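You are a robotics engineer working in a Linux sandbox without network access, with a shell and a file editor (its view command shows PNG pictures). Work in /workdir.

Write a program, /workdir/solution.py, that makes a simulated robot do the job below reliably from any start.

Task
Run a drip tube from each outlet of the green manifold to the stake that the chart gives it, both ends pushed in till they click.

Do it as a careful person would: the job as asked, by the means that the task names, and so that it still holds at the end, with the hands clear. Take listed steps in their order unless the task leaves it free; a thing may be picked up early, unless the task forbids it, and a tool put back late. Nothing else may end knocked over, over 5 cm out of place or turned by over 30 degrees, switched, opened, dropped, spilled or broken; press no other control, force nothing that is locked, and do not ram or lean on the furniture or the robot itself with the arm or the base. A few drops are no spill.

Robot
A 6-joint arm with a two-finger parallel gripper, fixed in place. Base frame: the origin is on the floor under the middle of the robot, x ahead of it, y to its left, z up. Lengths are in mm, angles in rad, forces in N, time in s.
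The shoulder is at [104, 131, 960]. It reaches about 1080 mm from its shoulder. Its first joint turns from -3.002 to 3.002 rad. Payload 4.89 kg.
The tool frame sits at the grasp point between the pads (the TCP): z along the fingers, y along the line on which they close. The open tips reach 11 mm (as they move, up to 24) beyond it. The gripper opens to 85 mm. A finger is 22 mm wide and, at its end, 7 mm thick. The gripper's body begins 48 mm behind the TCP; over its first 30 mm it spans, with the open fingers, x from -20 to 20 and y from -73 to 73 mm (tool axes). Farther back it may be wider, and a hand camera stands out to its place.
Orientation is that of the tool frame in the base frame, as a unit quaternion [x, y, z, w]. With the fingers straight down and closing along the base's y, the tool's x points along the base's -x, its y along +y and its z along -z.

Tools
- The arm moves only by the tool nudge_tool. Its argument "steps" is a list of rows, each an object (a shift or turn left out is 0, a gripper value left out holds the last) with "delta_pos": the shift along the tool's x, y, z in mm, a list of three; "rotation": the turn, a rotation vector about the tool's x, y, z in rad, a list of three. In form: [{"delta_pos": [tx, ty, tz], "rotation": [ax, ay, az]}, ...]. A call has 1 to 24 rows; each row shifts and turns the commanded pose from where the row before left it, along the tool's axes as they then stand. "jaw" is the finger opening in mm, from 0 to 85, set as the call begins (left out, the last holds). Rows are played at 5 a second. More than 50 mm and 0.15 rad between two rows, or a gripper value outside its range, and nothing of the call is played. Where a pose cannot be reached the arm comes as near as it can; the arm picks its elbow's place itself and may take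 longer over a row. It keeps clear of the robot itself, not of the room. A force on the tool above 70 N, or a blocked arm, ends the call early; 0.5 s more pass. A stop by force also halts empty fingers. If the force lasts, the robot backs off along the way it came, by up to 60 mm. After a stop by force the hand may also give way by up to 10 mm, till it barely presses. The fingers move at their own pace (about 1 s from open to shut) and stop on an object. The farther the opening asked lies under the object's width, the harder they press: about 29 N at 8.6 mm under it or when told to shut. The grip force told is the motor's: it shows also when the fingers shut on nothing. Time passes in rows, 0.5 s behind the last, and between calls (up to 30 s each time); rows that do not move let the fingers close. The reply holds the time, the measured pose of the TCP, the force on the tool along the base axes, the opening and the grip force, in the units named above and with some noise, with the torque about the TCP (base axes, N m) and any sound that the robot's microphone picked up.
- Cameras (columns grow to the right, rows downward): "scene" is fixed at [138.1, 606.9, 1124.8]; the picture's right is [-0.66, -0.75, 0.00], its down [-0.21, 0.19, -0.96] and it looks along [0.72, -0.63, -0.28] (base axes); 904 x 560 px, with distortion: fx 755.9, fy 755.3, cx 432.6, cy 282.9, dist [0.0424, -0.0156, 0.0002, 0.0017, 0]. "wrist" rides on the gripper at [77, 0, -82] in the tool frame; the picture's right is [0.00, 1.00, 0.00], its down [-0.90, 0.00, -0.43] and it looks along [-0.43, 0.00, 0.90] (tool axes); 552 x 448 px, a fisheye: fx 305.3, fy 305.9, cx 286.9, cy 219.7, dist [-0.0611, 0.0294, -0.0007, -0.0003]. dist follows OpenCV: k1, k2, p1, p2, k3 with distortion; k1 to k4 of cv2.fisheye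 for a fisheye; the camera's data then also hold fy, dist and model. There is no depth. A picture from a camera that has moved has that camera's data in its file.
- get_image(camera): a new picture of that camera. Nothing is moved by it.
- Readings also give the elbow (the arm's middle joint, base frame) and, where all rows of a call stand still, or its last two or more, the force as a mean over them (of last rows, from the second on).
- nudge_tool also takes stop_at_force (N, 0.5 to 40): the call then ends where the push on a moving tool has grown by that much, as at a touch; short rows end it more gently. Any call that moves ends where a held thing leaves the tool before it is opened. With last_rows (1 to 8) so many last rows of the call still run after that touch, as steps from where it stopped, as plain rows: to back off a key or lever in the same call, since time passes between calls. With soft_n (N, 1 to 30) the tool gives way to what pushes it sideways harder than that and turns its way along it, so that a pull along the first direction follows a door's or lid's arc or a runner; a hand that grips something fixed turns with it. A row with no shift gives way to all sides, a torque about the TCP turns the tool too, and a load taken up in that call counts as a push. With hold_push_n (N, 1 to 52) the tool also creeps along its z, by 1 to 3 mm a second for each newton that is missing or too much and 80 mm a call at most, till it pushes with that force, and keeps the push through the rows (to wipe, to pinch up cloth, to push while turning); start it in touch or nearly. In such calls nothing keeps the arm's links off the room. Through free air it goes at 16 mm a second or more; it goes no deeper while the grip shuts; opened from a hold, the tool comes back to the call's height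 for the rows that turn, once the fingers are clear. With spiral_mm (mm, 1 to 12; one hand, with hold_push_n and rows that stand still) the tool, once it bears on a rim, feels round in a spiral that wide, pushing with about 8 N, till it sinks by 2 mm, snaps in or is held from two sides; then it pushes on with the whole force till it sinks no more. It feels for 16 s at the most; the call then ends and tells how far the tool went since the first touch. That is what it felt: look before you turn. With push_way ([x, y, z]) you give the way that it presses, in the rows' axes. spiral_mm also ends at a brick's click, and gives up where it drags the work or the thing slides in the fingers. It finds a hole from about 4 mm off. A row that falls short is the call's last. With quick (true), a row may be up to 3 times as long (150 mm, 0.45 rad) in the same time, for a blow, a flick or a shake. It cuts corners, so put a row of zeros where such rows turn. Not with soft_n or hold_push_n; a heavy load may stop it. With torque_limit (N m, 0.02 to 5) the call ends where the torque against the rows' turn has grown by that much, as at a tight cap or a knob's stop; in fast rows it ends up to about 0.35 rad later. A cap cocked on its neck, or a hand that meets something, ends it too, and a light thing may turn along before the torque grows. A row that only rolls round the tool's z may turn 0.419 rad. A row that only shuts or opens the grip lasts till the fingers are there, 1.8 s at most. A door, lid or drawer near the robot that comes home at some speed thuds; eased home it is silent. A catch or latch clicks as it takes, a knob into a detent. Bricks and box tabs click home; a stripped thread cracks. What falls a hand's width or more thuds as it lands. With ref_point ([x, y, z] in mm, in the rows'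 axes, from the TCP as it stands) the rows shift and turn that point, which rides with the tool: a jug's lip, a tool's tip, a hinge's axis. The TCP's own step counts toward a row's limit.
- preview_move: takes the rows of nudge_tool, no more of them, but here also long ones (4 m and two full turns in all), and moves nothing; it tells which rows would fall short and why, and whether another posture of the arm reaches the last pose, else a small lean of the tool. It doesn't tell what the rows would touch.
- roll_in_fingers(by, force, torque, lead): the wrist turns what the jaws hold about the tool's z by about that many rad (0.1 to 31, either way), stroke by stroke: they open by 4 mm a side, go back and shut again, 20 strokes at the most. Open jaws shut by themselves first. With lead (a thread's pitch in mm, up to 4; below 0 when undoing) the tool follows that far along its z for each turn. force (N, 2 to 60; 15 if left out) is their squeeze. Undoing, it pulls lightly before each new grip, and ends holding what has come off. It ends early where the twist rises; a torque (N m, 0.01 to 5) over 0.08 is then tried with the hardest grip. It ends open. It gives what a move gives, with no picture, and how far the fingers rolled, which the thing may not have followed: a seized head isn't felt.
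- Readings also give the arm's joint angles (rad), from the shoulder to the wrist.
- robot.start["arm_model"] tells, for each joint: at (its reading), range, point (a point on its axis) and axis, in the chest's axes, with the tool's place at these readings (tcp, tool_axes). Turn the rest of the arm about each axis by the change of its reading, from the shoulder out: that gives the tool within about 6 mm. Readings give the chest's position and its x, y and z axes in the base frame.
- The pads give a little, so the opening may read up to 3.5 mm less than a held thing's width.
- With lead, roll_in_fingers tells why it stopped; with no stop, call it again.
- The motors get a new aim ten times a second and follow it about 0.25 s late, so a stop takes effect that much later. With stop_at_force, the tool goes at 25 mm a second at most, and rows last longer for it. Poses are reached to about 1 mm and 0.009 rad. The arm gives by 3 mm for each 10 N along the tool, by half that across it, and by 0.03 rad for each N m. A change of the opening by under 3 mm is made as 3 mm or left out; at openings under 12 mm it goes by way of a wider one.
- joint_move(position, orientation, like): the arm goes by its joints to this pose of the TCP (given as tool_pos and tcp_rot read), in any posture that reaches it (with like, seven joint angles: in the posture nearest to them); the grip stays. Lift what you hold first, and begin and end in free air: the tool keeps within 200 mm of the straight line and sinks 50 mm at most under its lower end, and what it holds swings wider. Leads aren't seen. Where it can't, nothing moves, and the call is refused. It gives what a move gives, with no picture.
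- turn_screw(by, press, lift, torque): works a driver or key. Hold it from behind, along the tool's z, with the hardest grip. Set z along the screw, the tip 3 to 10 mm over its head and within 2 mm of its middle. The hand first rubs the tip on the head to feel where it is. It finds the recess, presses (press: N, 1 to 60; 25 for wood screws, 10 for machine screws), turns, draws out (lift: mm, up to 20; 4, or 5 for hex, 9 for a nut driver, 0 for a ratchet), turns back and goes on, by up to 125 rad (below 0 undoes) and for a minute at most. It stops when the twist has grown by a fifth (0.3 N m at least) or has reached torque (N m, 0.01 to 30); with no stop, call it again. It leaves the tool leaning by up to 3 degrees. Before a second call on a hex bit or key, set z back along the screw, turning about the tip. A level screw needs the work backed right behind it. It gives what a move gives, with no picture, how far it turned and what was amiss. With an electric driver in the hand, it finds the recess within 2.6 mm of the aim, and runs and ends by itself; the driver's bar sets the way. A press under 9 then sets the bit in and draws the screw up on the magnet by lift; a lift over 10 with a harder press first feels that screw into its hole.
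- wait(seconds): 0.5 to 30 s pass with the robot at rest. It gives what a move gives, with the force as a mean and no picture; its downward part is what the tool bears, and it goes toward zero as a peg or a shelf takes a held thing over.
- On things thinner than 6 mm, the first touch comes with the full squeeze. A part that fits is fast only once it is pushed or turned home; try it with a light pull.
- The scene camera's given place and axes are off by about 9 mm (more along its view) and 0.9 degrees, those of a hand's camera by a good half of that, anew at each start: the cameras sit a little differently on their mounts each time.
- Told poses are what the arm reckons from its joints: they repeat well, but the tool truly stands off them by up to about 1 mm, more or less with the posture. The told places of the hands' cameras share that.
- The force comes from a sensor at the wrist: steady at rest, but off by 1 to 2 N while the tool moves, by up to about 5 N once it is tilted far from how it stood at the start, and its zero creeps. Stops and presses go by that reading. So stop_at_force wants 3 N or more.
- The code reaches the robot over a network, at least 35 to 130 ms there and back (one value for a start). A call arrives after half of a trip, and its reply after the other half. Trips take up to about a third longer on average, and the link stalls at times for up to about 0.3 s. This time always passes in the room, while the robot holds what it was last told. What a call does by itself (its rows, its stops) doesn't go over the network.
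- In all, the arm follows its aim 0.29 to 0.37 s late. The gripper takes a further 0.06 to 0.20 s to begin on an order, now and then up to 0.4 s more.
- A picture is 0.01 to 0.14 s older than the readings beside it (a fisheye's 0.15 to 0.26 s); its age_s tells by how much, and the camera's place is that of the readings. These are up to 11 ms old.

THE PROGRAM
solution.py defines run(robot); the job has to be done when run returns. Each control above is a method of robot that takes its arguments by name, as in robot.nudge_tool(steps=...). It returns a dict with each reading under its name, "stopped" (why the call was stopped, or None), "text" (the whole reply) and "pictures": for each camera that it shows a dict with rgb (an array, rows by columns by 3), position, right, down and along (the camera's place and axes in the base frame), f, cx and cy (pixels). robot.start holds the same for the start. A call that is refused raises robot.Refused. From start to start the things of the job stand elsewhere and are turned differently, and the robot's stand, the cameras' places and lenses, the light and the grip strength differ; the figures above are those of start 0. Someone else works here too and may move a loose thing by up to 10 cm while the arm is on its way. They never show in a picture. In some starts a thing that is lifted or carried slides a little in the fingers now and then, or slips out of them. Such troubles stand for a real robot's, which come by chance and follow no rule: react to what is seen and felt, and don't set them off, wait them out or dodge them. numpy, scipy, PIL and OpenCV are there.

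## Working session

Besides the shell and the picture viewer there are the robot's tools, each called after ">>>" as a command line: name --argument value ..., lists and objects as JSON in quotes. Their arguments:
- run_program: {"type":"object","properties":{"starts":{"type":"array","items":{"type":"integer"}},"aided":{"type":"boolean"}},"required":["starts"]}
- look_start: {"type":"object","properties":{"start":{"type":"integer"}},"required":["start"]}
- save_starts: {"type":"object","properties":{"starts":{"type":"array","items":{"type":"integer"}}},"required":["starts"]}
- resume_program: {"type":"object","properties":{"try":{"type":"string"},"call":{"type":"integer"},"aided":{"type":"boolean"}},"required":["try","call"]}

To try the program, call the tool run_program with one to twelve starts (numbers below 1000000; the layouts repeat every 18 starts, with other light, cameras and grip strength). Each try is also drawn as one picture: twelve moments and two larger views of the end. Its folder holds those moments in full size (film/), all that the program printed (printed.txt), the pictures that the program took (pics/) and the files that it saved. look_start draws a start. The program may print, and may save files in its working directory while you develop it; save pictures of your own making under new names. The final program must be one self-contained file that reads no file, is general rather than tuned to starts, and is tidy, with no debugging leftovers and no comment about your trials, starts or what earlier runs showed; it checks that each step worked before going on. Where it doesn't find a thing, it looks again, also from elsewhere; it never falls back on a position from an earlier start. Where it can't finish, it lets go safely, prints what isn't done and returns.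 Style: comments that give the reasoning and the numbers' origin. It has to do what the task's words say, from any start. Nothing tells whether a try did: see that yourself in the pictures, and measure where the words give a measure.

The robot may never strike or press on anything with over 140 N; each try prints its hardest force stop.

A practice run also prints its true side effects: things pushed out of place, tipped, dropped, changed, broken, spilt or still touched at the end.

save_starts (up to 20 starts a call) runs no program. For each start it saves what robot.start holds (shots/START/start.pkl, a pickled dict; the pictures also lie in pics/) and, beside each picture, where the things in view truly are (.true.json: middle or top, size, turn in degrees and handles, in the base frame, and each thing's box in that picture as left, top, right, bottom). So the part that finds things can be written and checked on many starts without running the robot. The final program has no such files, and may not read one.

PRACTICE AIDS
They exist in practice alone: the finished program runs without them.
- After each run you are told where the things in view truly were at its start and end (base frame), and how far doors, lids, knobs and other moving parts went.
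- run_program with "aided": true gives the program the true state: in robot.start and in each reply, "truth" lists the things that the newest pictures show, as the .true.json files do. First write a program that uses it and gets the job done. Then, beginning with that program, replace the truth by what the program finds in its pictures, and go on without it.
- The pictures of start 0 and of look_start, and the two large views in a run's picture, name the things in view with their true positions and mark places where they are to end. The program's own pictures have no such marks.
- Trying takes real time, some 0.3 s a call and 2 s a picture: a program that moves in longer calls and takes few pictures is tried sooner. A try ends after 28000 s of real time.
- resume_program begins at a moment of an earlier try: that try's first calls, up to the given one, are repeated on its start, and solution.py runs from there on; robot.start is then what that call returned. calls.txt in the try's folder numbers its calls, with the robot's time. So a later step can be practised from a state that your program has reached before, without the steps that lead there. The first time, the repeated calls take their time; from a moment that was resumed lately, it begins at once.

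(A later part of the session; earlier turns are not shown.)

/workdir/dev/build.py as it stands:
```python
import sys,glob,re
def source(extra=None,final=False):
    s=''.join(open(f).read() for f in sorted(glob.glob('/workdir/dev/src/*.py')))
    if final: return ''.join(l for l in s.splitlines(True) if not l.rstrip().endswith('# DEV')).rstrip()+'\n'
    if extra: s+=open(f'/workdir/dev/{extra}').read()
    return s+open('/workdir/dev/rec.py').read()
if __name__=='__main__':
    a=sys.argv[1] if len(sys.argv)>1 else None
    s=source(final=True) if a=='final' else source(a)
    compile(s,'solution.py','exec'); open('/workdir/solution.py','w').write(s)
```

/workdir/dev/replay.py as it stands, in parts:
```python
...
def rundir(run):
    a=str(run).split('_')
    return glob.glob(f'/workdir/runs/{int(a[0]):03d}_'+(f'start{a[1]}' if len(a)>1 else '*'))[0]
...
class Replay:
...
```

```bash
cd /workdir/dev && cat calls.py; cat ld.py; sed -n 1,60p replay.py; python3 - <<'E'
from ld import *
R=Replay('34_13')
for i,(n,k,r) in enumerate(R.log):
    if r.get('stopped') or any('reach' in x for x in r): print(i+1,n,r.get('stopped'),[ (x,r[x]) for x in r if 'reach' in x], r['contact_force'] if 'contact_force' in r else '')
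E
```

```text
from ld import *
import re
run=sys.argv[1]; R=Replay(run); L=open(R.dir+'/out.txt').read().split('\n')
c0=int(re.match(r'\[c(\d+)',[l for l in L if '] map' in l][0])[1]); b=state(run,c0)['job']['bench']
for i in range(int(sys.argv[2]),int(sys.argv[3])):
    n,k,r=R.log[i]
    if n!='nudge_tool': continue
    q=m.Pose.read(r); st=r['stopped']
    extra=[x for x in r['text'].split('\n') if not re.match(r'(time|tool_pos|tcp_rot|contact_force|wrist_torque|opening|grip_force|joint angles|elbow|chest|mean force)',x)]
    print(i+1,len(k['steps']),k.get('jaw',''),k.get('stop_at_force',''),b.local(q.position).round(),round(m.wrap(q.heading-b.heading)/m.DEG),round(q.tilt/m.DEG),round(q.roll/m.DEG),np.round(r['contact_force']),r['opening'],np.round(r['joint angles'],1) if len(sys.argv)>4 else '',' '.join(extra)[:int(sys.argv[4]) if len(sys.argv)>4 else 60])
import sys,pickle,io
from replay import *
from state import job_at
m=module()
class U(pickle.Unpickler):
    def find_class(s,mod,n): return getattr(m,n) if mod=='sol' else super().find_class(mod,n)
def state(run,call): return U(io.BytesIO(job_at(run,call))).load()
import pickle,glob,cv2,numpy as np,types,sys
from build import source
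np.set_printoptions(precision=2,suppress=True,linewidth=200,legacy='1.25')
def module(extra=None):
    m=types.ModuleType('sol'); s=source(extra); open('/tmp/sol_built.py','w').write(s); exec(compile(s,'/tmp/sol_built.py','exec'),m.__dict__); return m
class End(BaseException): pass
def rundir(run):
    a=str(run).split('_')
    return glob.glob(f'/workdir/runs/{int(a[0]):03d}_'+(f'start{a[1]}' if len(a)>1 else '*'))[0]
def picfiles(d,c): return sorted(glob.glob(f'{d}/pics/*_{c}.png'),key=lambda f:int(f.split('/')[-1].split('_')[0]))
def load(f):
    import json
    p=json.load(open(f[:-4]+'.json')); p={k:(np.array(v) if isinstance(v,list) else v) for k,v in p.items()}
    p['rgb']=np.ascontiguousarray(cv2.imread(f)[...,::-1]); return p
class Replay:
    class Refused(Exception): pass
    def __init__(s,run,until=10**9):
        s.replay=True; s.dir=rundir(run); s.start,s.log=pickle.load(open(s.dir+'/log.pkl','rb')); s.i=0; s.until=until
        s.files={c:picfiles(s.dir,c) for c in ('scene','wrist')}; s.n={'scene':0,'wrist':0}; s.fill(s.start)
    def fill(s,r):
        for c,p in r['pictures'].items():
            p['rgb']=np.ascontiguousarray(cv2.imread(s.files[c][s.n[c]])[...,::-1]); s.n[c]+=1
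    def __getattr__(s,name):
        def f(**k):
            if s.i>=min(len(s.log),s.until): raise End()
            n,kk,r=s.log[s.i]; s.i+=1
            if n!=name: print('DIVERGED at',s.i,n,name); raise End()
            r=dict(r); r['pictures']={c:dict(p) for c,p in r['pictures'].items()}; s.fill(r); return r
        return f
53 nudge_tool stopped in row 12: the force on the tool changed by as much as was asked; the commanded pose now lies on the row's line, as far along as the tool got [] [-0.1, -1.2, 1.0]
80 nudge_tool stopped in row 13: the force on the tool changed by as much as was asked; the commanded pose now lies on the row's line, as far along as the tool got [] [0.3, 0.5, 1.5]
126 nudge_tool stopped in row 13: the force on the tool changed by as much as was asked; the commanded pose now lies on the row's line, as far along as the tool got [] [0.0, 0.1, 1.7]
174 nudge_tool stopped in row 12: the force on the tool changed by as much as was asked; the commanded pose now lies on the row's line, as far along as the tool got [] [0.7, -0.2, 0.7]
218 nudge_tool stopped in row 11: the force on the tool changed by as much as was asked; the commanded pose now lies on the row's line, as far along as the tool got [] [-0.1, -0.3, 0.8]
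268 nudge_tool stopped in row 13: the force on the tool changed by as much as was asked; the commanded pose now lies on the row's line, as far along as the tool got [] [0.3, -0.5, 1.5]
282 nudge_tool stopped in row 9: the force on the tool changed by as much as was asked; the commanded pose now lies on the row's line, as far along as the tool got [] [0.1, -0.2, 1.5]
303 nudge_tool stopped in row 12: the force on the tool changed by as much as was asked; the commanded pose now lies on the row's line, as far along as the tool got [] [0.5, 0.0, 2.1]
347 nudge_tool stopped in row 12: the force on the tool changed by as much as was asked; the commanded pose now lies on the row's line, as far along as the tool got [] [0.3, -0.5, 2.2]
400 nudge_tool stopped in row 13: the force on the tool changed by as much as was asked; the commanded pose now lies on the row's line, as far along as the tool got [] [0.4, 0.0, 1.3]
444 nudge_tool stopped in row 12: the force on the tool changed by as much as was asked; the commanded pose now lies on the row's line, as far along as the tool got [] [0.6, 0.2, 1.2]
495 nudge_tool stopped in row 13: the force on the tool changed by as much as was asked; the commanded pose now lies on the row's line, as far along as the tool got [] [0.2, 0.8, 0.5]
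538 nudge_tool stopped in row 13: the force on the tool changed by as much as was asked; the commanded pose now lies on the row's line, as far along as the tool got [] [0.4, 0.0, 1.2]
582 nudge_tool None [('out of reach, approached as far as the arm can', "row 4 (row 4: the arm would meet the robot's body; short by 32.0 mm and 0.07 rad)")] [0.0, 0.4, -0.1]
596 nudge_tool None [('out of reach, approached as far as the arm can', "row 23 (row 23: the arm would meet the robot's body; short by 2.0 mm and 0.122 rad)")] [-1.3, 0.3, 0.3]
597 nudge_tool None [('out of reach, approached as far as the arm can', "row 1 (row 1: the arm would meet the robot's body; short by 18.0 mm and 0.0 rad)")] [-1.4, 0.5, 0.4]
598 nudge_tool None [('out of reach, approached as far as the arm can', "row 1 (row 1: the arm would meet the robot's body; short by 5.0 mm and 0.0 rad)")] [-1.6, 0.4, 0.2]
599 nudge_tool None [('out of reach, approached as far as the arm can', "row 1 (row 1: the arm would meet the robot's body; short by 5.0 mm and 0.0 rad)")] [-1.3, 0.4, 0.3]
609 nudge_tool None [('out of reach, approached as far as the arm can', "row 1 (row 1: the arm would meet the robot's body; short by 40.0 mm and 0.0 rad)")] [-1.3, 0.6, 0.4]
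628 nudge_tool None [('out of reach, approached as far as the arm can', "row 15 (row 15: the arm would meet the robot's body; short by 3.0 mm and 0.07 rad)")] [0.0, 1.0, 0.8]
629 nudge_tool None [('out of reach, approached as far as the arm can', "row 1 (row 1: the arm would meet the robot's body; short by 6.0 mm and 0.122 rad)")] [0.1, 1.0, 0.7]
630 nudge_tool None [('out of reach, approached as far as the arm can', "row 6 (row 6: the arm would meet the robot's body; short by 12.0 mm and 0.0 rad)")] [0.5, 0.5, 0.5]
631 nudge_tool None [('out of reach, approached as far as the arm can', "row 1 (row 1: the arm would meet the robot's body; short by 5.0 mm and 0.0 rad)")] [0.3, 0.5, 0.4]
632 nudge_tool None [('out of reach, approached as far as the arm can', "row 1 (row 1: the arm would meet the robot's body; short by 5.0 mm and 0.0 rad)")] [0.5, 0.2, 0.5]
633 nudge_tool None [('out of reach, approached as far as the arm can', "row 1 (row 1: the arm would meet the robot's body; short by 5.0 mm and 0.0 rad)")] [0.4, 0.4, 0.2]
645 nudge_tool None [('out of reach, approached as far as the arm can', "row 1 (row 1: the arm would meet the robot's body; short by 42.0 mm and 0.0 rad)")] [0.4, 0.5, 0.4]
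649 nudge_tool None [('out of reach, approached as far as the arm can', "row 3 (row 3: the arm would meet the robot's body; short by 9.0 mm and 0.0 rad)")] [0.2, -0.5, 0.1]
650 nudge_tool None [('out of reach, approached as far as the arm can', "row 1 (row 1: the arm would meet the robot's body; short by 28.0 mm and 0.0 rad)")] [0.1, -0.7, 0.0]
651 nudge_tool None [('out of reach, approached as far as the arm can', "row 1 (row 1: the arm would meet the robot's body; short by 28.0 mm and 0.0 rad)")] [0.1, -1.0, 0.0]
654 nudge_tool stopped in row 4: the force on the tool passed its limit at 73 N (the readings are from after the stop); the commanded pose is now the measured one [] [0.6, 3.0, 3.4]
668 nudge_tool None [('out of reach, approached as far as the arm can', "row 1 (row 1: the arm would meet the robot's body; short by 24.0 mm and 0.052 rad)")] [-0.2, -1.1, 0.2]
670 nudge_tool None [('out of reach, approached as far as the arm can', "row 1 (row 1: the arm would meet the robot's body; short by 47.0 mm and 0.035 rad)")] [-0.1, -0.9, 0.2]
672 nudge_tool None [('out of reach, approached as far as the arm can', "row 1 (row 1: the arm would meet the robot's body; short by 6.0 mm and 0.122 rad)")] [-0.3, 0.0, 0.0]
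681 nudge_tool None [('out of reach, approached as far as the arm can', 'row 24 (row 24: joint 3 at its end (1 is at the shoulder); short by 6.0 mm and 0.0 rad)')] [0.1, 1.0, 0.6]
682 nudge_tool None [('out of reach, approached as far as the arm can', 'row 1 (row 1: joint 3 at its end (1 is at the shoulder); short by 4.0 mm and 0.0 rad)')] [0.7, 1.0, 1.0]
683 nudge_tool None [('out of reach, approached as far as the arm can', 'row 1 (row 1: joint 3 at its end (1 is at the shoulder); short by 4.0 mm and 0.0 rad)')] [0.6, 0.8, 1.0]
684 nudge_tool None [('out of reach, approached as far as the arm can', 'row 1 (row 1: joint 3 at its end (1 is at the shoulder); short by 4.0 mm and 0.0 rad)')] [1.0, 0.3, 0.8]
685 nudge_tool None [('out of reach, approached as far as the arm can', 'row 1 (row 1: joint 3 at its end (1 is at the shoulder); short by 4.0 mm and 0.0 rad)')] [0.5, 0.7, 0.8]
686 nudge_tool None [('out of reach, approached as far as the arm can', 'row 1 (row 1: joint 3 at its end (1 is at the shoulder); short by 4.0 mm and 0.0 rad)')] [0.4, 0.5, 0.6]
687 nudge_tool None [('out of reach, approached as far as the arm can', 'row 1 (row 1: joint 3 at its end (1 is at the shoulder); short by 4.0 mm and 0.0 rad)')] [0.3, 1.2, 0.1]
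688 nudge_tool None [('out of reach, approached as far as the arm can', 'row 1 (row 1: joint 3 at its end (1 is at the shoulder); short by 4.0 mm and 0.0 rad)')] [-0.1, 1.0, 0.3]
689 nudge_tool None [('out of reach, approached as far as the arm can', 'row 1 (row 1: joint 3 at its end (1 is at the shoulder); short by 4.0 mm and 0.0 rad)')] [0.5, 1.4, 1.0]
690 nudge_tool None [('out of reach, approached as far as the arm can', 'row 5 (row 5: joint 3 at its end (1 is at the shoulder); short by 3.0 mm and 0.0 rad)')] [1.2, 0.7, 0.5]
691 nudge_tool None [('out of reach, approached as far as the arm can', 'row 5 (row 5: joint 3 at its end (1 is at the shoulder); short by 3.0 mm and 0.0 rad)')] [0.0, 1.0, 0.6]
692 nudge_tool None [('out of reach, approached as far as the arm can', 'row 5 (row 5: joint 3 at its end (1 is at the shoulder); short by 3.0 mm and 0.0 rad)')] [0.5, 0.7, 0.1]
697 nudge_tool None [('out of reach, approached as far as the arm can', 'row 8 (row 8: joint 3 at its end (1 is at the shoulder); short by 3.0 mm and 0.0 rad)')] [0.3, 0.7, 0.4]
698 nudge_tool None [('out of reach, approached as far as the arm can', 'row 4 (row 4: joint 3 at its end (1 is at the shoulder); short by 3.0 mm and 0.0 rad)')] [0.3, 0.9, 1.5]
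699 nudge_tool None [('out of reach, approached as far as the arm can', 'row 4 (row 4: joint 3 at its end (1 is at the shoulder); short by 3.0 mm and 0.0 rad)')] [0.2, 0.9, 1.2]
700 nudge_tool None [('out of reach, approached as far as the arm can', 'row 4 (row 4: joint 3 at its end (1 is at the shoulder); short by 3.0 mm and 0.0 rad)')] [1.0, 1.2, 0.7]
701 nudge_tool None [('out of reach, approached as far as the arm can', 'row 4 (row 4: joint 3 at its end (1 is at the shoulder); short by 3.0 mm and 0.0 rad)')] [0.9, 0.9, 0.5]
702 nudge_tool None [('out of reach, approached as far as the arm can', 'row 4 (row 4: joint 3 at its end (1 is at the shoulder); short by 3.0 mm and 0.0 rad)')] [-0.3, 1.1, 0.4]
703 nudge_tool None [('out of reach, approached as far as the arm can', 'row 4 (row 4: joint 3 at its end (1 is at the shoulder); short by 3.0 mm and 0.0 rad)')] [-0.1, -0.1, 1.3]
704 nudge_tool None [('out of reach, approached as far as the arm can', 'row 4 (row 4: joint 3 at its end (1 is at the shoulder); short by 3.0 mm and 0.0 rad)')] [0.1, 0.4, 0.6]
705 nudge_tool None [('out of reach, approached as far as the arm can', 'row 4 (row 4: joint 3 at its end (1 is at the shoulder); short by 3.0 mm and 0.0 rad)')] [0.5, 0.7, 0.8]
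706 nudge_tool None [('out of reach, approached as far as the arm can', 'row 4 (row 4: joint 3 at its end (1 is at the shoulder); short by 3.0 mm and 0.0 rad)')] [0.5, 1.5, 0.6]
707 nudge_tool None [('out of reach, approached as far as the arm can', 'row 4 (row 4: joint 3 at its end (1 is at the shoulder); short by 3.0 mm and 0.0 rad)')] [0.1, 0.6, 0.2]
708 nudge_tool None [('out of reach, approached as far as the arm can', 'row 4 (row 4: joint 3 at its end (1 is at the shoulder); short by 3.0 mm and 0.0 rad)')] [0.9, 0.5, 1.2]
709 nudge_tool None [('out of reach, approached as far as the arm can', 'row 4 (row 4: joint 3 at its end (1 is at the shoulder); short by 3.0 mm and 0.0 rad)')] [1.0, 0.0, 0.5]
710 nudge_tool None [('out of reach, approached as far as the arm can', 'row 4 (row 4: joint 3 at its end (1 is at the shoulder); short by 3.0 mm and 0.0 rad)')] [0.9, 0.9, 1.0]
711 nudge_tool None [('out of reach, approached as far as the arm can', 'row 4 (row 4: joint 3 at its end (1 is at the shoulder); short by 3.0 mm and 0.0 rad)')] [0.3, 0.6, 0.2]
712 nudge_tool None [('out of reach, approached as far as the arm can', 'row 4 (row 4: joint 3 at its end (1 is at the shoulder); short by 3.0 mm and 0.0 rad)')] [0.7, 0.9, 0.2]
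713 nudge_tool None [('out of reach, approached as far as the arm can', 'row 4 (row 4: joint 3 at its end (1 is at the shoulder); short by 3.0 mm and 0.0 rad)')] [0.7, 0.5, 0.4]
714 nudge_tool None [('out of reach, approached as far as the arm can', 'row 4 (row 4: joint 3 at its end (1 is at the shoulder); short by 3.0 mm and 0.0 rad)')] [0.7, 0.7, 0.4]
715 nudge_tool None [('out of reach, approached as far as the arm can', 'row 4 (row 4: joint 3 at its end (1 is at the shoulder); short by 3.0 mm and 0.0 rad)')] [-0.2, 1.4, 0.6]
716 nudge_tool None [('out of reach, approached as far as the arm can', 'row 4 (row 4: joint 3 at its end (1 is at the shoulder); short by 3.0 mm and 0.0 rad)')] [0.5, 1.5, 0.6]
717 nudge_tool None [('out of reach, approached as far as the arm can', 'row 4 (row 4: joint 3 at its end (1 is at the shoulder); short by 3.0 mm and 0.0 rad)')] [1.1, 1.7, 1.0]
718 nudge_tool None [('out of reach, approached as far as the arm can', 'row 4 (row 4: joint 3 at its end (1 is at the shoulder); short by 3.0 mm and 0.0 rad)')] [1.1, 0.9, 0.9]
719 nudge_tool None [('out of reach, approached as far as the arm can', 'row 4 (row 4: joint 3 at its end (1 is at the shoulder); short by 3.0 mm and 0.0 rad)')] [0.6, 0.6, 0.5]
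720 nudge_tool None [('out of reach, approached as far as the arm can', 'row 4 (row 4: joint 3 at its end (1 is at the shoulder); short by 3.0 mm and 0.0 rad)')] [0.7, 0.4, 0.8]
< truncated lines 116-137 >
...can', 'row 4 (row 4: joint 3 at its end (1 is at the shoulder); short by 3.0 mm and 0.0 rad)')] [1.0, 0.3, 0.7]
743 nudge_tool None [('out of reach, approached as far as the arm can', 'row 4 (row 4: joint 3 at its end (1 is at the shoulder); short by 3.0 mm and 0.0 rad)')] [0.8, 0.9, 0.8]
744 nudge_tool None [('out of reach, approached as far as the arm can', 'row 4 (row 4: joint 3 at its end (1 is at the shoulder); short by 3.0 mm and 0.0 rad)')] [0.0, 1.3, -0.3]
745 nudge_tool None [('out of reach, approached as far as the arm can', 'row 4 (row 4: joint 3 at its end (1 is at the shoulder); short by 3.0 mm and 0.0 rad)')] [0.2, 0.9, 0.2]
746 nudge_tool None [('out of reach, approached as far as the arm can', 'row 4 (row 4: joint 3 at its end (1 is at the shoulder); short by 3.0 mm and 0.0 rad)')] [0.7, 0.7, 0.6]
747 nudge_tool None [('out of reach, approached as far as the arm can', 'row 1 (row 1: joint 3 at its end (1 is at the shoulder); short by 47.0 mm and 0.0 rad)')] [0.7, 0.6, -0.2]
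748 nudge_tool None [('out of reach, approached as far as the arm can', 'row 1 (row 1: joint 3 at its end (1 is at the shoulder); short by 47.0 mm and 0.0 rad)')] [0.2, 0.7, -0.3]
754 nudge_tool None [('out of reach, approached as far as the arm can', 'row 4 (row 4: joint 3 at its end (1 is at the shoulder); short by 5.0 mm and 0.017 rad)')] [0.5, 0.2, 0.1]
755 nudge_tool None [('out of reach, approached as far as the arm can', 'row 1 (row 1: joint 6 at its end (1 is at the shoulder); short by 12.0 mm and 0.035 rad)')] [1.1, -0.7, 0.0]
757 nudge_tool None [('out of reach, approached as far as the arm can', 'row 3 (row 3: joint 6 at its end (1 is at the shoulder); short by 47.0 mm and 0.017 rad)')] [1.1, -0.6, 0.2]
758 nudge_tool None [('out of reach, approached as far as the arm can', 'row 2 (row 2: joint 6 at its end (1 is at the shoulder); short by 24.0 mm and 0.017 rad)')] [0.2, -0.5, -0.1]
760 nudge_tool None [('out of reach, approached as far as the arm can', 'row 1 (row 1: joint 6 at its end (1 is at the shoulder); short by 13.0 mm and 0.017 rad)')] [0.8, -0.2, 1.0]
761 nudge_tool None [('out of reach, approached as far as the arm can', 'row 1 (row 1: joint 6 at its end (1 is at the shoulder); short by 13.0 mm and 0.017 rad)')] [0.4, 0.2, 1.3]
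763 nudge_tool None [('out of reach, approached as far as the arm can', 'row 2 (row 2: joint 6 at its end (1 is at the shoulder); short by 48.0 mm and 0.017 rad)')] [0.6, 0.0, 0.8]
764 nudge_tool None [('out of reach, approached as far as the arm can', 'row 1 (row 1: joint 6 at its end (1 is at the shoulder); short by 13.0 mm and 0.017 rad)')] [1.1, -0.1, 0.9]
766 nudge_tool None [('out of reach, approached as far as the arm can', 'row 1 (row 1: joint 6 at its end (1 is at the shoulder); short by 25.0 mm and 0.017 rad)')] [0.5, -0.4, 0.6]
767 nudge_tool None [('out of reach, approached as far as the arm can', 'row 1 (row 1: joint 6 at its end (1 is at the shoulder); short by 25.0 mm and 0.017 rad)')] [0.4, -0.2, 0.2]
769 nudge_tool None [('out of reach, approached as far as the arm can', 'row 2 (row 2: joint 6 at its end (1 is at the shoulder); short by 10.0 mm and 0.017 rad)')] [0.3, 0.0, -0.2]
770 nudge_tool None [('out of reach, approached as far as the arm can', 'row 2 (row 2: joint 6 at its end (1 is at the shoulder); short by 24.0 mm and 0.017 rad)')] [0.5, 0.3, 0.3]
773 nudge_tool None [('out of reach, approached as far as the arm can', 'row 1 (row 1: joint 6 at its end (1 is at the shoulder); short by 13.0 mm and 0.017 rad)')] [0.8, -0.1, 0.8]
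776 nudge_tool None [('out of reach, approached as far as the arm can', 'row 1 (row 1: joint 6 at its end (1 is at the shoulder); short by 36.0 mm and 0.017 rad)')] [0.2, -0.5, 0.7]
779 nudge_tool None [('out of reach, approached as far as the arm can', 'row 1 (row 1: joint 6 at its end (1 is at the shoulder); short by 25.0 mm and 0.017 rad)')] [0.7, 0.1, 0.6]
782 nudge_tool None [('out of reach, approached as far as the arm can', "row 1 (row 1: the arm would meet the robot's body; short by 40.0 mm and 0.017 rad)")] [0.8, -0.6, 1.1]
783 nudge_tool None [('out of reach, approached as far as the arm can', "row 1 (row 1: the arm would meet the robot's body; short by 47.0 mm and 0.017 rad)")] [0.7, -0.6, 1.0]
785 nudge_tool None [('out of reach, approached as far as the arm can', "row 1 (row 1: the arm would meet the robot's body; short by 14.0 mm and 0.0 rad)")] [0.9, -1.0, 1.0]
786 nudge_tool None [('out of reach, approached as far as the arm can', "row 1 (row 1: the arm would meet the robot's body; short by 30.0 mm and 0.0 rad)")] [0.8, -1.0, 0.9]
787 nudge_tool None [('out of reach, approached as far as the arm can', "row 1 (row 1: the arm would meet the robot's body; short by 30.0 mm and 0.0 rad)")] [0.9, -1.1, 1.0]
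788 nudge_tool None [('out of reach, approached as far as the arm can', "row 1 (row 1: the arm would meet the robot's body; short by 48.0 mm and 0.0 rad)")] [1.0, -1.0, 1.2]
791 nudge_tool None [('out of reach, approached as far as the arm can', "row 1 (row 1: the arm would meet the robot's body; short by 48.0 mm and 0.017 rad)")] [0.9, -0.9, 1.1]
794 nudge_tool None [('out of reach, approached as far as the arm can', "row 1 (row 1: the arm would meet the robot's body; short by 47.0 mm and 0.017 rad)")] [0.8, -0.9, 1.1]
797 nudge_tool None [('out of reach, approached as far as the arm can', "row 1 (row 1: the arm would meet the robot's body; short by 47.0 mm and 0.017 rad)")] [1.0, -0.9, 1.1]
798 nudge_tool None [('out of reach, approached as far as the arm can', "row 1 (row 1: the arm would meet the robot's body; short by 47.0 mm and 0.017 rad)")] [0.9, -0.9, 1.1]
800 nudge_tool None [('out of reach, approached as far as the arm can', "row 1 (row 1: the arm would meet the robot's body; short by 47.0 mm and 0.017 rad)")] [0.9, -1.1, 1.1]
801 nudge_tool None [('out of reach, approached as far as the arm can', "row 1 (row 1: the arm would meet the robot's body; short by 47.0 mm and 0.017 rad)")] [0.9, -1.0, 1.1]
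803 nudge_tool None [('out of reach, approached as far as the arm can', "row 1 (row 1: the arm would meet the robot's body; short by 30.0 mm and 0.0 rad)")] [0.9, -1.0, 1.2]
804 nudge_tool None [('out of reach, approached as far as the arm can', "row 1 (row 1: the arm would meet the robot's body; short by 48.0 mm and 0.0 rad)")] [0.8, -1.0, 1.1]
806 nudge_tool None [('out of reach, approached as far as the arm can', "row 1 (row 1: the arm would meet the robot's body; short by 48.0 mm and 0.017 rad)")] [0.9, -1.0, 1.2]
809 nudge_tool None [('out of reach, approached as far as the arm can', "row 1 (row 1: the arm would meet the robot's body; short by 46.0 mm and 0.017 rad)")] [1.0, -1.0, 1.1]
812 nudge_tool None [('out of reach, approached as far as the arm can', "row 1 (row 1: the arm would meet the robot's body; short by 46.0 mm and 0.017 rad)")] [0.9, -0.7, 1.1]
815 nudge_tool None [('out of reach, approached as far as the arm can', "row 1 (row 1: the arm would meet the robot's body; short by 46.0 mm and 0.017 rad)")] [0.9, -1.1, 1.1]
816 nudge_tool None [('out of reach, approached as far as the arm can', "row 1 (row 1: the arm would meet the robot's body; short by 46.0 mm and 0.017 rad)")] [0.9, -1.1, 1.1]
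818 nudge_tool None [('out of reach, approached as far as the arm can', "row 1 (row 1: the arm would meet the robot's body; short by 15.0 mm and 0.0 rad)")] [1.0, -1.2, 1.1]
819 nudge_tool None [('out of reach, approached as far as the arm can', "row 1 (row 1: the arm would meet the robot's body; short by 30.0 mm and 0.0 rad)")] [0.8, -0.9, 1.0]
820 nudge_tool None [('out of reach, approached as far as the arm can', "row 1 (row 1: the arm would meet the robot's body; short by 30.0 mm and 0.0 rad)")] [1.0, -1.1, 1.2]
821 nudge_tool None [('out of reach, approached as far as the arm can', "row 1 (row 1: the arm would meet the robot's body; short by 48.0 mm and 0.0 rad)")] [1.0, -0.9, 1.2]
824 nudge_tool None [('out of reach, approached as far as the arm can', "row 1 (row 1: the arm would meet the robot's body; short by 48.0 mm and 0.017 rad)")] [0.8, -1.0, 1.0]
827 nudge_tool None [('out of reach, approached as far as the arm can', "row 1 (row 1: the arm would meet the robot's body; short by 47.0 mm and 0.017 rad)")] [0.9, -0.8, 1.1]
830 nudge_tool None [('out of reach, approached as far as the arm can', "row 1 (row 1: the arm would meet the robot's body; short by 47.0 mm and 0.017 rad)")] [0.9, -0.9, 1.0]
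831 nudge_tool None [('out of reach, approached as far as the arm can', "row 1 (row 1: the arm would meet the robot's body; short by 47.0 mm and 0.017 rad)")] [0.8, -1.0, 1.0]
833 nudge_tool None [('out of reach, approached as far as the arm can', "row 1 (row 1: the arm would meet the robot's body; short by 47.0 mm and 0.017 rad)")] [0.9, -1.2, 1.1]
834 nudge_tool None [('out of reach, approached as far as the arm can', "row 1 (row 1: the arm would meet the robot's body; short by 47.0 mm and 0.017 rad)")] [0.7, -1.1, 1.2]
836 nudge_tool None [('out of reach, approached as far as the arm can', "row 1 (row 1: the arm would meet the robot's body; short by 30.0 mm and 0.0 rad)")] [1.0, -1.1, 0.9]
837 nudge_tool None [('out of reach, approached as far as the arm can', "row 1 (row 1: the arm would meet the robot's body; short by 48.0 mm and 0.0 rad)")] [0.6, -1.0, 1.2]
839 nudge_tool None [('out of reach, approached as far as the arm can', "row 1 (row 1: the arm would meet the robot's body; short by 48.0 mm and 0.017 rad)")] [0.7, -1.0, 1.1]
842 nudge_tool None [('out of reach, approached as far as the arm can', "row 1 (row 1: the arm would meet the robot's body; short by 46.0 mm and 0.017 rad)")] [0.9, -1.0, 1.1]
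845 nudge_tool None [('out of reach, approached as far as the arm can', "row 1 (row 1: the arm would meet the robot's body; short by 46.0 mm and 0.017 rad)")] [0.8, -1.1, 1.0]
848 nudge_tool None [('out of reach, approached as far as the arm can', "row 1 (row 1: the arm would meet the robot's body; short by 46.0 mm and 0.017 rad)")] [0.9, -0.9, 1.2]
849 nudge_tool None [('out of reach, approached as far as the arm can', "row 1 (row 1: the arm would meet the robot's body; short by 46.0 mm and 0.017 rad)")] [0.9, -1.0, 1.0]
851 nudge_tool None [('out of reach, approached as far as the arm can', "row 1 (row 1: the arm would meet the robot's body; short by 15.0 mm and 0.0 rad)")] [1.0, -1.1, 1.1]
852 nudge_tool None [('out of reach, approached as far as the arm can', "row 1 (row 1: the arm would meet the robot's body; short by 30.0 mm and 0.0 rad)")] [0.9, -1.2, 1.1]
853 nudge_tool None [('out of reach, approached as far as the arm can', "row 1 (row 1: the arm would meet the robot's body; short by 30.0 mm and 0.0 rad)")] [1.0, -0.9, 1.1]
854 nudge_tool None [('out of reach, approached as far as the arm can', "row 1 (row 1: the arm would meet the robot's body; short by 48.0 mm and 0.0 rad)")] [0.8, -1.0, 1.2]
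857 nudge_tool None [('out of reach, approached as far as the arm can', "row 1 (row 1: the arm would meet the robot's body; short by 48.0 mm and 0.017 rad)")] [1.0, -0.9, 1.1]
860 nudge_tool None [('out of reach, approached as far as the arm can', "row 1 (row 1: the arm would meet the robot's body; short by 47.0 mm and 0.017 rad)")] [0.7, -1.2, 1.1]
863 nudge_tool None [('out of reach, approached as far as the arm can', "row 1 (row 1: the arm would meet the robot's body; short by 47.0 mm and 0.017 rad)")] [1.0, -0.8, 1.1]
864 nudge_tool None [('out of reach, approached as far as the arm can', "row 1 (row 1: the arm would meet the robot's body; short by 47.0 mm and 0.017 rad)")] [0.9, -1.0, 1.1]
866 nudge_tool None [('out of reach, approached as far as the arm can', "row 1 (row 1: the arm would meet the robot's body; short by 47.0 mm and 0.017 rad)")] [0.8, -0.9, 1.2]
867 nudge_tool None [('out of reach, approached as far as the arm can', "row 1 (row 1: the arm would meet the robot's body; short by 47.0 mm and 0.017 rad)")] [0.8, -1.1, 1.1]
869 nudge_tool None [('out of reach, approached as far as the arm can', "row 1 (row 1: the arm would meet the robot's body; short by 30.0 mm and 0.0 rad)")] [0.9, -1.1, 1.0]
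870 nudge_tool None [('out of reach, approached as far as the arm can', "row 1 (row 1: the arm would meet the robot's body; short by 48.0 mm and 0.0 rad)")] [0.9, -1.1, 0.9]
872 nudge_tool None [('out of reach, approached as far as the arm can', "row 1 (row 1: the arm would meet the robot's body; short by 48.0 mm and 0.017 rad)")] [0.7, -1.1, 1.2]
875 nudge_tool None [('out of reach, approached as far as the arm can', "row 1 (row 1: the arm would meet the robot's body; short by 46.0 mm and 0.017 rad)")] [0.8, -1.0, 1.2]
878 nudge_tool None [('out of reach, approached as far as the arm can', "row 1 (row 1: the arm would meet the robot's body; short by 46.0 mm and 0.017 rad)")] [0.7, -0.9, 1.2]
881 nudge_tool None [('out of reach, approached as far as the arm can', "row 1 (row 1: the arm would meet the robot's body; short by 46.0 mm and 0.017 rad)")] [0.9, -1.2, 1.0]
882 nudge_tool None [('out of reach, approached as far as the arm can', "row 1 (row 1: the arm would meet the robot's body; short by 46.0 mm and 0.017 rad)")] [0.8, -1.0, 1.1]
884 nudge_tool None [('out of reach, approached as far as the arm can', "row 1 (row 1: the arm would meet the robot's body; short by 15.0 mm and 0.0 rad)")] [0.8, -1.2, 1.1]
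885 nudge_tool None [('out of reach, approached as far as the arm can', "row 1 (row 1: the arm would meet the robot's body; short by 30.0 mm and 0.0 rad)")] [1.0, -1.2, 1.0]
886 nudge_tool None [('out of reach, approached as far as the arm can', "row 1 (row 1: the arm would meet the robot's body; short by 30.0 mm and 0.0 rad)")] [0.9, -1.0, 1.2]
887 nudge_tool None [('out of reach, approached as far as the arm can', "row 1 (row 1: the arm would meet the robot's body; short by 48.0 mm and 0.0 rad)")] [1.0, -1.2, 1.1]
890 nudge_tool None [('out of reach, approached as far as the arm can', "row 1 (row 1: the arm would meet the robot's body; short by 48.0 mm and 0.017 rad)")] [1.0, -1.1, 1.1]
893 nudge_tool None [('out of reach, approached as far as the arm can', "row 1 (row 1: the arm would meet the robot's body; short by 47.0 mm and 0.017 rad)")] [1.0, -1.2, 1.0]
896 nudge_tool None [('out of reach, approached as far as the arm can', "row 1 (row 1: the arm would meet the robot's body; short by 47.0 mm and 0.017 rad)")] [1.0, -1.0, 1.1]
897 nudge_tool None [('out of reach, approached as far as the arm can', "row 1 (row 1: the arm would meet the robot's body; short by 47.0 mm and 0.017 rad)")] [0.9, -1.2, 1.3]
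899 nudge_tool None [('out of reach, approached as far as the arm can', "row 1 (row 1: the arm would meet the robot's body; short by 47.0 mm and 0.017 rad)")] [1.0, -1.0, 1.0]
900 nudge_tool None [('out of reach, approached as far as the arm can', "row 1 (row 1: the arm would meet the robot's body; short by 47.0 mm and 0.017 rad)")] [0.9, -0.8, 1.1]
```

```bash
cd /workdir/dev && cat $(python3 -c "from replay import rundir; print(rundir('34_13'))")/out.txt | cut -c1-260 | grep -v ' log ' | sed -n 20,100p
```

```text
[c118 p40 270s] map snap [(-58, 227, 6, 74, 0.97), (-95, 199, 6, 81, 0.97), (-129, -154, 6, -93, 0.95), (-193, -369, 6, -91, 0.94), (-132, 307, 6, 86, 0.94), (-112, 304, 6, 84, 0.93), (-214, 310, 6, 84, 0.93), (-279, 73, 6, 117, 0.91), (-265, -115, 6, -112, 0.
[c118 p40 270s] B (array([-214.,  310.,    6.]), 84) [ 2.09 15.36 18.22]
[c122 p42 290s] inspect [-213.69  309.9     7.91] -0.6 0.92 [-0.03  0.28  1.41]
[c129 p43 302s] take True 12.8 [0.75 0.   0.55] tilt 4 roll 0 collar -19.5
[c134 p44 313s] planter [0.2-0.3j 0.3-0.2j 0.3+0.j ] 0.1
[c136 p45 317s] before the stake of line 4 0.0 [-0.03  0.3   0.  ]
[c153 p46 350s] pushed the stake of line 4 snap 9.0 slid -0.25 [12.4   0.16  0.28] [3.89 1.94 0.03]
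[c166 p51 369s] map snap [(-129, -153, 6, -94, 0.95), (-112, 305, 6, 84, 0.95), (-58, 227, 6, 74, 0.95), (-95, 199, 6, 81, 0.95), (-193, -369, 6, -91, 0.94), (-132, 307, 6, 87, 0.94), (-279, 73, 6, 117, 0.91), (-265, -115, 6, -112, 0.88), (-93, -227, 6, -88, 0
[c166 p51 369s] A [-129. -153.    6.] [-112.  305.    6.] 63 0 wait 2 [2, 2, 3, 5, 5]
[c170 p53 394s] inspect [-129.14 -153.16    6.71] -0.8 0.95 [-0.15  0.17  0.21]
[c177 p54 406s] take True 12.8 [-0.05 -0.    0.71] tilt 4 roll 0 collar -19.5
[c181 p54 434s] lift True 12.8 [ 0.6 -2.2 -1.3] None
[c182 p54 434s] landing [-189.    420.03    6.5 ]
[c186 p55 448s] before outlet 1 0.0 [0.57 0.16 0.  ]
[c197 p56 465s] pushed outlet 1 snap 11.2 slid -0.25 [11.09 -0.53 -1.1 ] [ 0.88 -0.34  0.9 ]
[c210 p61 484s] map snap [(-189, 414, 6, 78, 0.96), (-132, 308, 6, 85, 0.95), (-95, 199, 6, 80, 0.95), (-58, 227, 6, 73, 0.94), (-193, -369, 6, -91, 0.94), (-279, 73, 6, 117, 0.91), (-265, -115, 6, -112, 0.89), (-109, -256, 6, -101, 0.89), (-93, -227, 6, -87, 
[c210 p61 484s] B (array([-189.,  414.,    6.]), 78) [  1.5  161.16 744.73]
[c214 p63 504s] inspect [-188.64  413.64    6.73] -1.6 0.96 [ 0.29 -0.22  0.23]
[c221 p64 516s] take True 12.8 [0.75 0.   0.66] tilt 4 roll 0 collar -19.0
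[c225 p65 526s] planter [-0.2+0.2j -0.3+0.2j] 0.0
[c227 p66 529s] before the stake of line 1 0.25 [-0.16 -0.11  0.  ]
[c247 p67 571s] pushed the stake of line 1 snap 9.6 slid 0.0 [10.65 -0.82  0.7 ] [ 1.45 -2.57  1.47]
[c260 p72 589s] map snap [(-193, -369, 6, -90, 0.94), (-95, 199, 6, 80, 0.94), (-58, 227, 6, 75, 0.93), (-132, 308, 6, 86, 0.92), (-279, 73, 6, 117, 0.92), (-265, -115, 6, -112, 0.9), (-93, -227, 6, -88, 0.89), (-109, -256, 6, -100, 0.88)]
[c260 p72 589s] A [-95. 199.   6.] [-109. -256.    6.] 60 0 wait 2 [1, 2, 4, 4]
[c264 p74 609s] inspect [-94.32 199.75   7.15] -0.7 0.92 [0.23 0.87 0.65]
[c271 p75 621s] take True 12.8 [1.38 0.   0.67] tilt 14 roll 0 collar -18.75
[c275 p75 651s] lift True 12.4 [ 0.9 -2.1 -0.6] None
[c276 p75 651s] landing [-189.    384.02    6.5 ]
[c280 p76 666s] before outlet 2 4.0 [0.26 0.08 0.  ]
[c280 p76 666s] Setback on the line from outlet 2: the connector has slid in the fingers.
[c280 p76 666s] put down [-100.     14.02    6.5 ]
[c295 p81 692s] map snap [(-92, -228, 6, -89, 0.96), (-193, -369, 6, -91, 0.94), (-74, 16, 14, -62, 0.94), (-59, 228, 6, 76, 0.92), (-132, 308, 6, 86, 0.91), (-265, -115, 6, -112, 0.9), (-279, 73, 6, 118, 0.84), (-267, 89, 6, -110, 0.76)]
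[c295 p81 692s] A [ -92. -228.    6.] [-59. 228.   6.] 34 0 wait 1 [1, 4, 4, 4]
[c299 p83 714s] inspect [ -92.13 -227.35    6.35] -0.3 0.95 [-0.5   0.32 -0.15]
[c306 p84 726s] take True 12.8 [-1.37 -0.    0.72] tilt 4 roll 0 collar -19.5
[c310 p84 756s] lift True 12.8 [ 0.9 -1.9 -0.1] None
[c311 p84 756s] landing [-189.    384.02    6.5 ]
[c315 p85 770s] before outlet 2 0.0 [0.15 0.12 0.  ]
[c326 p86 787s] pushed outlet 2 snap 12.0 slid 0.0 [11.78 -0.48 -1.26] [ 0.91 -0.31  2.01]
[c339 p91 806s] map snap [(-222, 371, 6, 83, 0.95), (-193, -369, 6, -90, 0.93), (-257, -124, 6, -100, 0.91), (-126, 311, 6, 81, 0.91), (-302, 62, 6, 125, 0.81)]
[c339 p91 806s] B (array([-222.,  371.,    6.]), 83) [  1.79 144.2  322.56]
[c343 p93 825s] inspect [-222.19  371.51    7.27] 0.3 0.95 [-0.01  0.32  0.77]
[c350 p94 837s] take True 12.8 [2.65 0.   0.73] tilt 5 roll 0 collar -19.5
[c355 p95 848s] planter [-0.1+0.1j] 0.0
[c357 p96 852s] before the stake of line 2 -0.5 [0.12 0.2  0.  ]
[c379 p97 904s] pushed the stake of line 2  10.2 slid -0.25 [11.81  0.04  0.36] [ 1.16 -2.65  1.3 ]
[c392 p102 922s] map  [(-193, -368, 6, -90, 0.94), (-257, -124, 6, -100, 0.91), (-126, 312, 6, 79, 0.9), (-302, 62, 6, 125, 0.81)]
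[c392 p102 922s] A [-193. -368.    6.] [-302.   62.    6.] 94 0 wait 3 [3, 3]
[c396 p104 938s] inspect [-192.32 -368.68    6.33] -1.2 0.95 [ 0.34 -0.05 -0.17]
[c403 p105 951s] take True 12.8 [-1.58 -0.    0.79] tilt 3 roll 0 collar -19.25
[c407 p105 980s] lift True 12.8 [ 1.3 -2.1 -1. ] None
[c408 p105 980s] landing [-234.   -312.01    6.5 ]
[c412 p106 994s] before outlet 3 0.0 [0.12 0.15 0.  ]
[c423 p107 1011s] pushed outlet 3 snap 12.1 slid -0.25 [12.33 -0.99  0.91] [ 1.36 -1.06  0.98]
[c436 p112 1031s] map snap [(-256, -124, 6, -99, 0.93), (-249, -297, 6, -91, 0.9), (-126, 312, 6, 81, 0.89)]
[c436 p112 1031s] B (array([-249., -297.,    6.]), -91) [  2.01  15.75 349.01]
[c440 p114 1046s] inspect [-249.12 -295.59    7.37] 2.6 0.93 [-0.79  0.53  0.87]
[c447 p115 1058s] take True 12.8 [-1.03  0.    1.  ] tilt 3 roll 0 collar -20.25
[c452 p116 1069s] planter [ 0. -0.2j  0.1-0.2j -0.2-0.2j] -0.0
[c454 p117 1072s] before the stake of line 3 -0.75 [0.21 0.35 0.  ]
[c474 p118 1122s] pushed the stake of line 3  10.5 slid -0.25 [ 9.98 -0.24 -1.65] [ 0.69 -0.62  1.67]
[c487 p123 1140s] map  [(-256, -124, 6, -99, 0.93), (-126, 312, 6, 80, 0.88), (110, -137, 6, -5, 0.56)]
[c487 p123 1140s] A [-256. -124.    6.] [-126.  312.    6.] 76 0 wait 2 [2]
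[c491 p125 1156s] inspect [-256.59 -124.05    6.25] -0.8 0.94 [-0.25 -0.04 -0.25]
[c498 p126 1168s] take True 12.8 [-2.28 -0.    0.86] tilt 3 roll 0 collar -19.5
[c502 p126 1196s] lift True 12.8 [ 1.  -2.2 -1.6] None
[c503 p126 1196s] landing [-189.   -384.07    6.5 ]
[c507 p127 1211s] before outlet 5 0.0 [0.09 0.26 0.  ]
[c517 p128 1226s] pushed outlet 5 snap 7.4 slid -0.75 [11.08 -0.75 -0.6 ] [0.81 0.38 0.29]
[c530 p133 1246s] map snap [(-188, -346, 6, -72, 0.95)]
[c530 p133 1246s] B (array([-188., -346.,    6.]), -72) [1.63]
[c534 p135 1260s] inspect [-188.43 -345.74    6.83] -0.5 0.95 [-0.31  0.1   0.33]
[c541 p136 1272s] take True 12.8 [-2.38 -0.    1.22] tilt 3 roll 0 collar -19.75
[c545 p137 1281s] planter [ 0.3+1.7j -0.5+1.2j] -0.7
[c547 p138 1285s] before the stake of line 5 -0.5 None
[c564 p139 1326s] pushed the stake of line 5  7.8 slid -0.5 [ 6.98 -0.58 -0.39] [ 1.55 -0.05  1.2 ]
[c577 p144 1344s] map  []
[c587 p149 1362s] A [-376.  156.  -41.] None 354 0 wait 1 [1]
[c594 p151 1395s] inspect [-376.35  156.8   -43.5 ] -44.6 0.93 [-1.18  0.17 -2.04]
[c611 p152 1460s] take False 0.0 [-50.95   0.   190.56] tilt 12 roll 0 collar -17.0
[c611 p152 1460s] Setback on the line from outlet 6: the fingers did not get hold of one thing alone.
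```

```bash
cd /workdir/dev && cat t_draw.py; python3 calls.py 34_13 578 612 0 | cut -c1-150; python3 t_draw.py 34_13:295,339,577 2>&1 | tail -5 | cut -c1-200
```

```text
from snap import *
class Stop(Exception): pass
ims=[]
for arg in sys.argv[1:]:
    run,calls=arg.split(':'); calls=[int(x) for x in calls.split(',')]
    for c,p,j in jobs(run,lambda k,c,j:c in calls):
        print('==',run,c,[q.name for q in j.bench.outlets+j.bench.stakes if q.plugged!=j.snapshot.has_tube(m.Connector.seated(q),8)]); t=time.time()
        im,px=ortho(j,1.0); o,s=j.unfinished()[0]
        if o.plugged: con=j.far_end(o); j.spot=j.landing_spot(o,j.bench.side(s))
        else:
            con,far,r=j.choose_tube(); j.spot=j.open_spot(con,r); print('rivals',r,loc(j,j.spot),time.time()-t)
        def close_on(hold,pose,side): cv2.circle(im,px(hold.position),12,(0,0,255),2); print('hold',round(pose.tilt/m.DEG),round(pose.roll/m.DEG)); raise Stop
        def come_down(pose,jaw): cv2.circle(im,px(pose.point([0,0,23])),12,(255,0,255),2); raise Stop
        j.close_on=close_on; j.come_down=come_down
        for x in [con]+[x for x in j.snapshot.loose if x is not con and (j.grasp_pose(x,0) is None or j.snapshot.crowding(x,j.grasp_pose(x,0))>35)]:
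            for q in j.snapshot.course(x): cv2.circle(im,px(q.position),1,(0,255,255),-1)
            try: print(loc(j,x),end=' '); j.draw_out(x,1)
            except (Stop,m.Trouble) as e: print(e,end='')
        cv2.arrowedLine(im,px(con.position),px(j.spot.position),(0,255,0),1); print(time.time()-t)
        ims.append(cv2.resize(im,None,fx=.8,fy=.8,interpolation=cv2.INTER_AREA))
if len(ims)%2: ims.append(ims[0]*0)
cv2.imwrite('/tmp/o.png',np.vstack([np.hstack(ims[i:i+2]) for i in range(0,len(ims),2)]))
import resource; print('MB',resource.getrusage(0).ru_maxrss//1024)
580 10 22.0  [-300.  169.  255.] 0 -10 1 [-0.  0.  0.] 22.4 [0.9 0.1 0.  1.8 1.8 1.5 0.2] 
582 11 22.0  [-383.   60.  252.] 0 8 1 [ 0.  0. -0.] 22.4 [ 0.7 -0.3  0.   2.3  2.1  1.6 -0. ] 
584 12 22.0  [-301. -170.  239.] 0 -20 1 [-0.  0.  1.] 22.4 [ 0.3  0.1  0.   1.8  1.6  1.7 -0.4] 
586 10 22.0  [-368. -340.  272.] 0 -4 1 [-1.  1.  0.] 22.4 [-0.2 -0.   0.   1.9  1.9  1.6 -0.9] 
588 24 22.0  [-402.   93.  178.] -167 9 -3 [0. 1. 1.] 22.4 [ 0.8 -0.1  0.   2.2  2.   1.5  3. ] 
589 3 22.0  [-402.   93.  178.] -167 9 -3 [0. 1. 1.] 22.4 [ 0.8 -0.1  0.   2.2  2.   1.5  3. ] 
591 24 22.0  [-407.  156.  175.] 29 -8 5 [0. 1. 0.] 22.4 [ 0.9 -0.   0.   2.2  2.   1.5 -0.3] 
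592 24 22.0  [-412.  208.  172.] -167 10 -3 [1. 0. 1.] 22.4 [ 1.1  0.1  0.   2.1  2.   1.5 -3. ] 
593 2 22.0  [-412.  208.  172.] -167 10 -3 [1. 0. 1.] 22.4 [ 1.1  0.1  0.   2.1  2.   1.5 -3. ] 
595 24 32  [-424.  166.  170.] 17 -30 4 [0. 2. 1.] 32.5 [ 1.   0.2  0.   2.   1.6  1.5 -0.1] 
596 23 32  [-435.  127.  168.] -145 -32 -6 [-1.  0.  0.] 32.5 [ 0.6 -0.4  0.   2.8  2.7  1.1  2.5] 
597 9   [-435.  127.  168.] -145 -32 -6 [-1.  0.  0.] 32.5 [ 0.6 -0.4  0.   2.8  2.7  1.1  2.5] 
598 24  6 [-435.  127.  168.] -145 -32 -6 [-2.  0.  0.] 32.5 [ 0.6 -0.4  0.   2.8  2.7  1.1  2.5] 
599 15  6 [-435.  127.  168.] -145 -32 -6 [-1.  0.  0.] 32.5 [ 0.6 -0.4  0.   2.8  2.7  1.1  2.5] 
600 24  4 [-435.  127.  168.] -145 -32 -6 [-1.  0.  0.] 32.5 [ 0.6 -0.4  0.   2.8  2.7  1.1  2.5] 
601 24  4 [-435.  127.  168.] -145 -32 -6 [-1.  0.  0.] 32.5 [ 0.6 -0.4  0.   2.8  2.7  1.1  2.5] 
602 24  4 [-435.  127.  168.] -145 -32 -6 [-1.  1.  0.] 32.5 [ 0.6 -0.4  0.   2.8  2.7  1.1  2.5] 
603 24  4 [-435.  127.  168.] -145 -32 -6 [-2.  0.  0.] 32.5 [ 0.6 -0.4  0.   2.8  2.7  1.1  2.5] 
604 24  4 [-435.  127.  168.] -145 -32 -6 [-1.  0.  0.] 32.5 [ 0.6 -0.4  0.   2.8  2.7  1.1  2.5] 
605 24  4 [-435.  127.  168.] -145 -32 -6 [-1.  0.  0.] 32.5 [ 0.6 -0.4  0.   2.8  2.7  1.1  2.5] 
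606 24  4 [-435.  127.  168.] -145 -32 -6 [-1.  1.  0.] 32.5 [ 0.6 -0.4  0.   2.8  2.7  1.1  2.5] 
607 24  4 [-435.  127.  168.] -145 -32 -6 [-1.  0.  0.] 32.5 [ 0.6 -0.4  0.   2.8  2.7  1.1  2.5] 
608 13  4 [-435.  127.  168.] -145 -32 -6 [-1.  0.  1.] 32.5 [ 0.6 -0.4  0.   2.8  2.7  1.1  2.5] 
609 5   [-435.  127.  168.] -145 -32 -6 [-1.  1.  0.] 32.5 [ 0.6 -0.4  0.   2.8  2.7  1.1  2.5] 
610 3 0  [-435.  127.  168.] -145 -32 -6 [-1.  0.  0.] 0.0 [ 0.6 -0.4  0.   2.8  2.7  1.1  2.5] 
612 3 22.0  [-435.  127.  168.] -145 -32 -6 [-1.  0.  0.] 22.0 [ 0.6 -0.4  0.   2.8  2.7  1.1  2.5] 
hold 14 0
(-58, -372, 6, -97) draw 37 147 [-100. -264.   51.]
hold -16 0
(68, 136, 6, -7) there is no room for the hand at the tube41.532307863235474
MB 229
```

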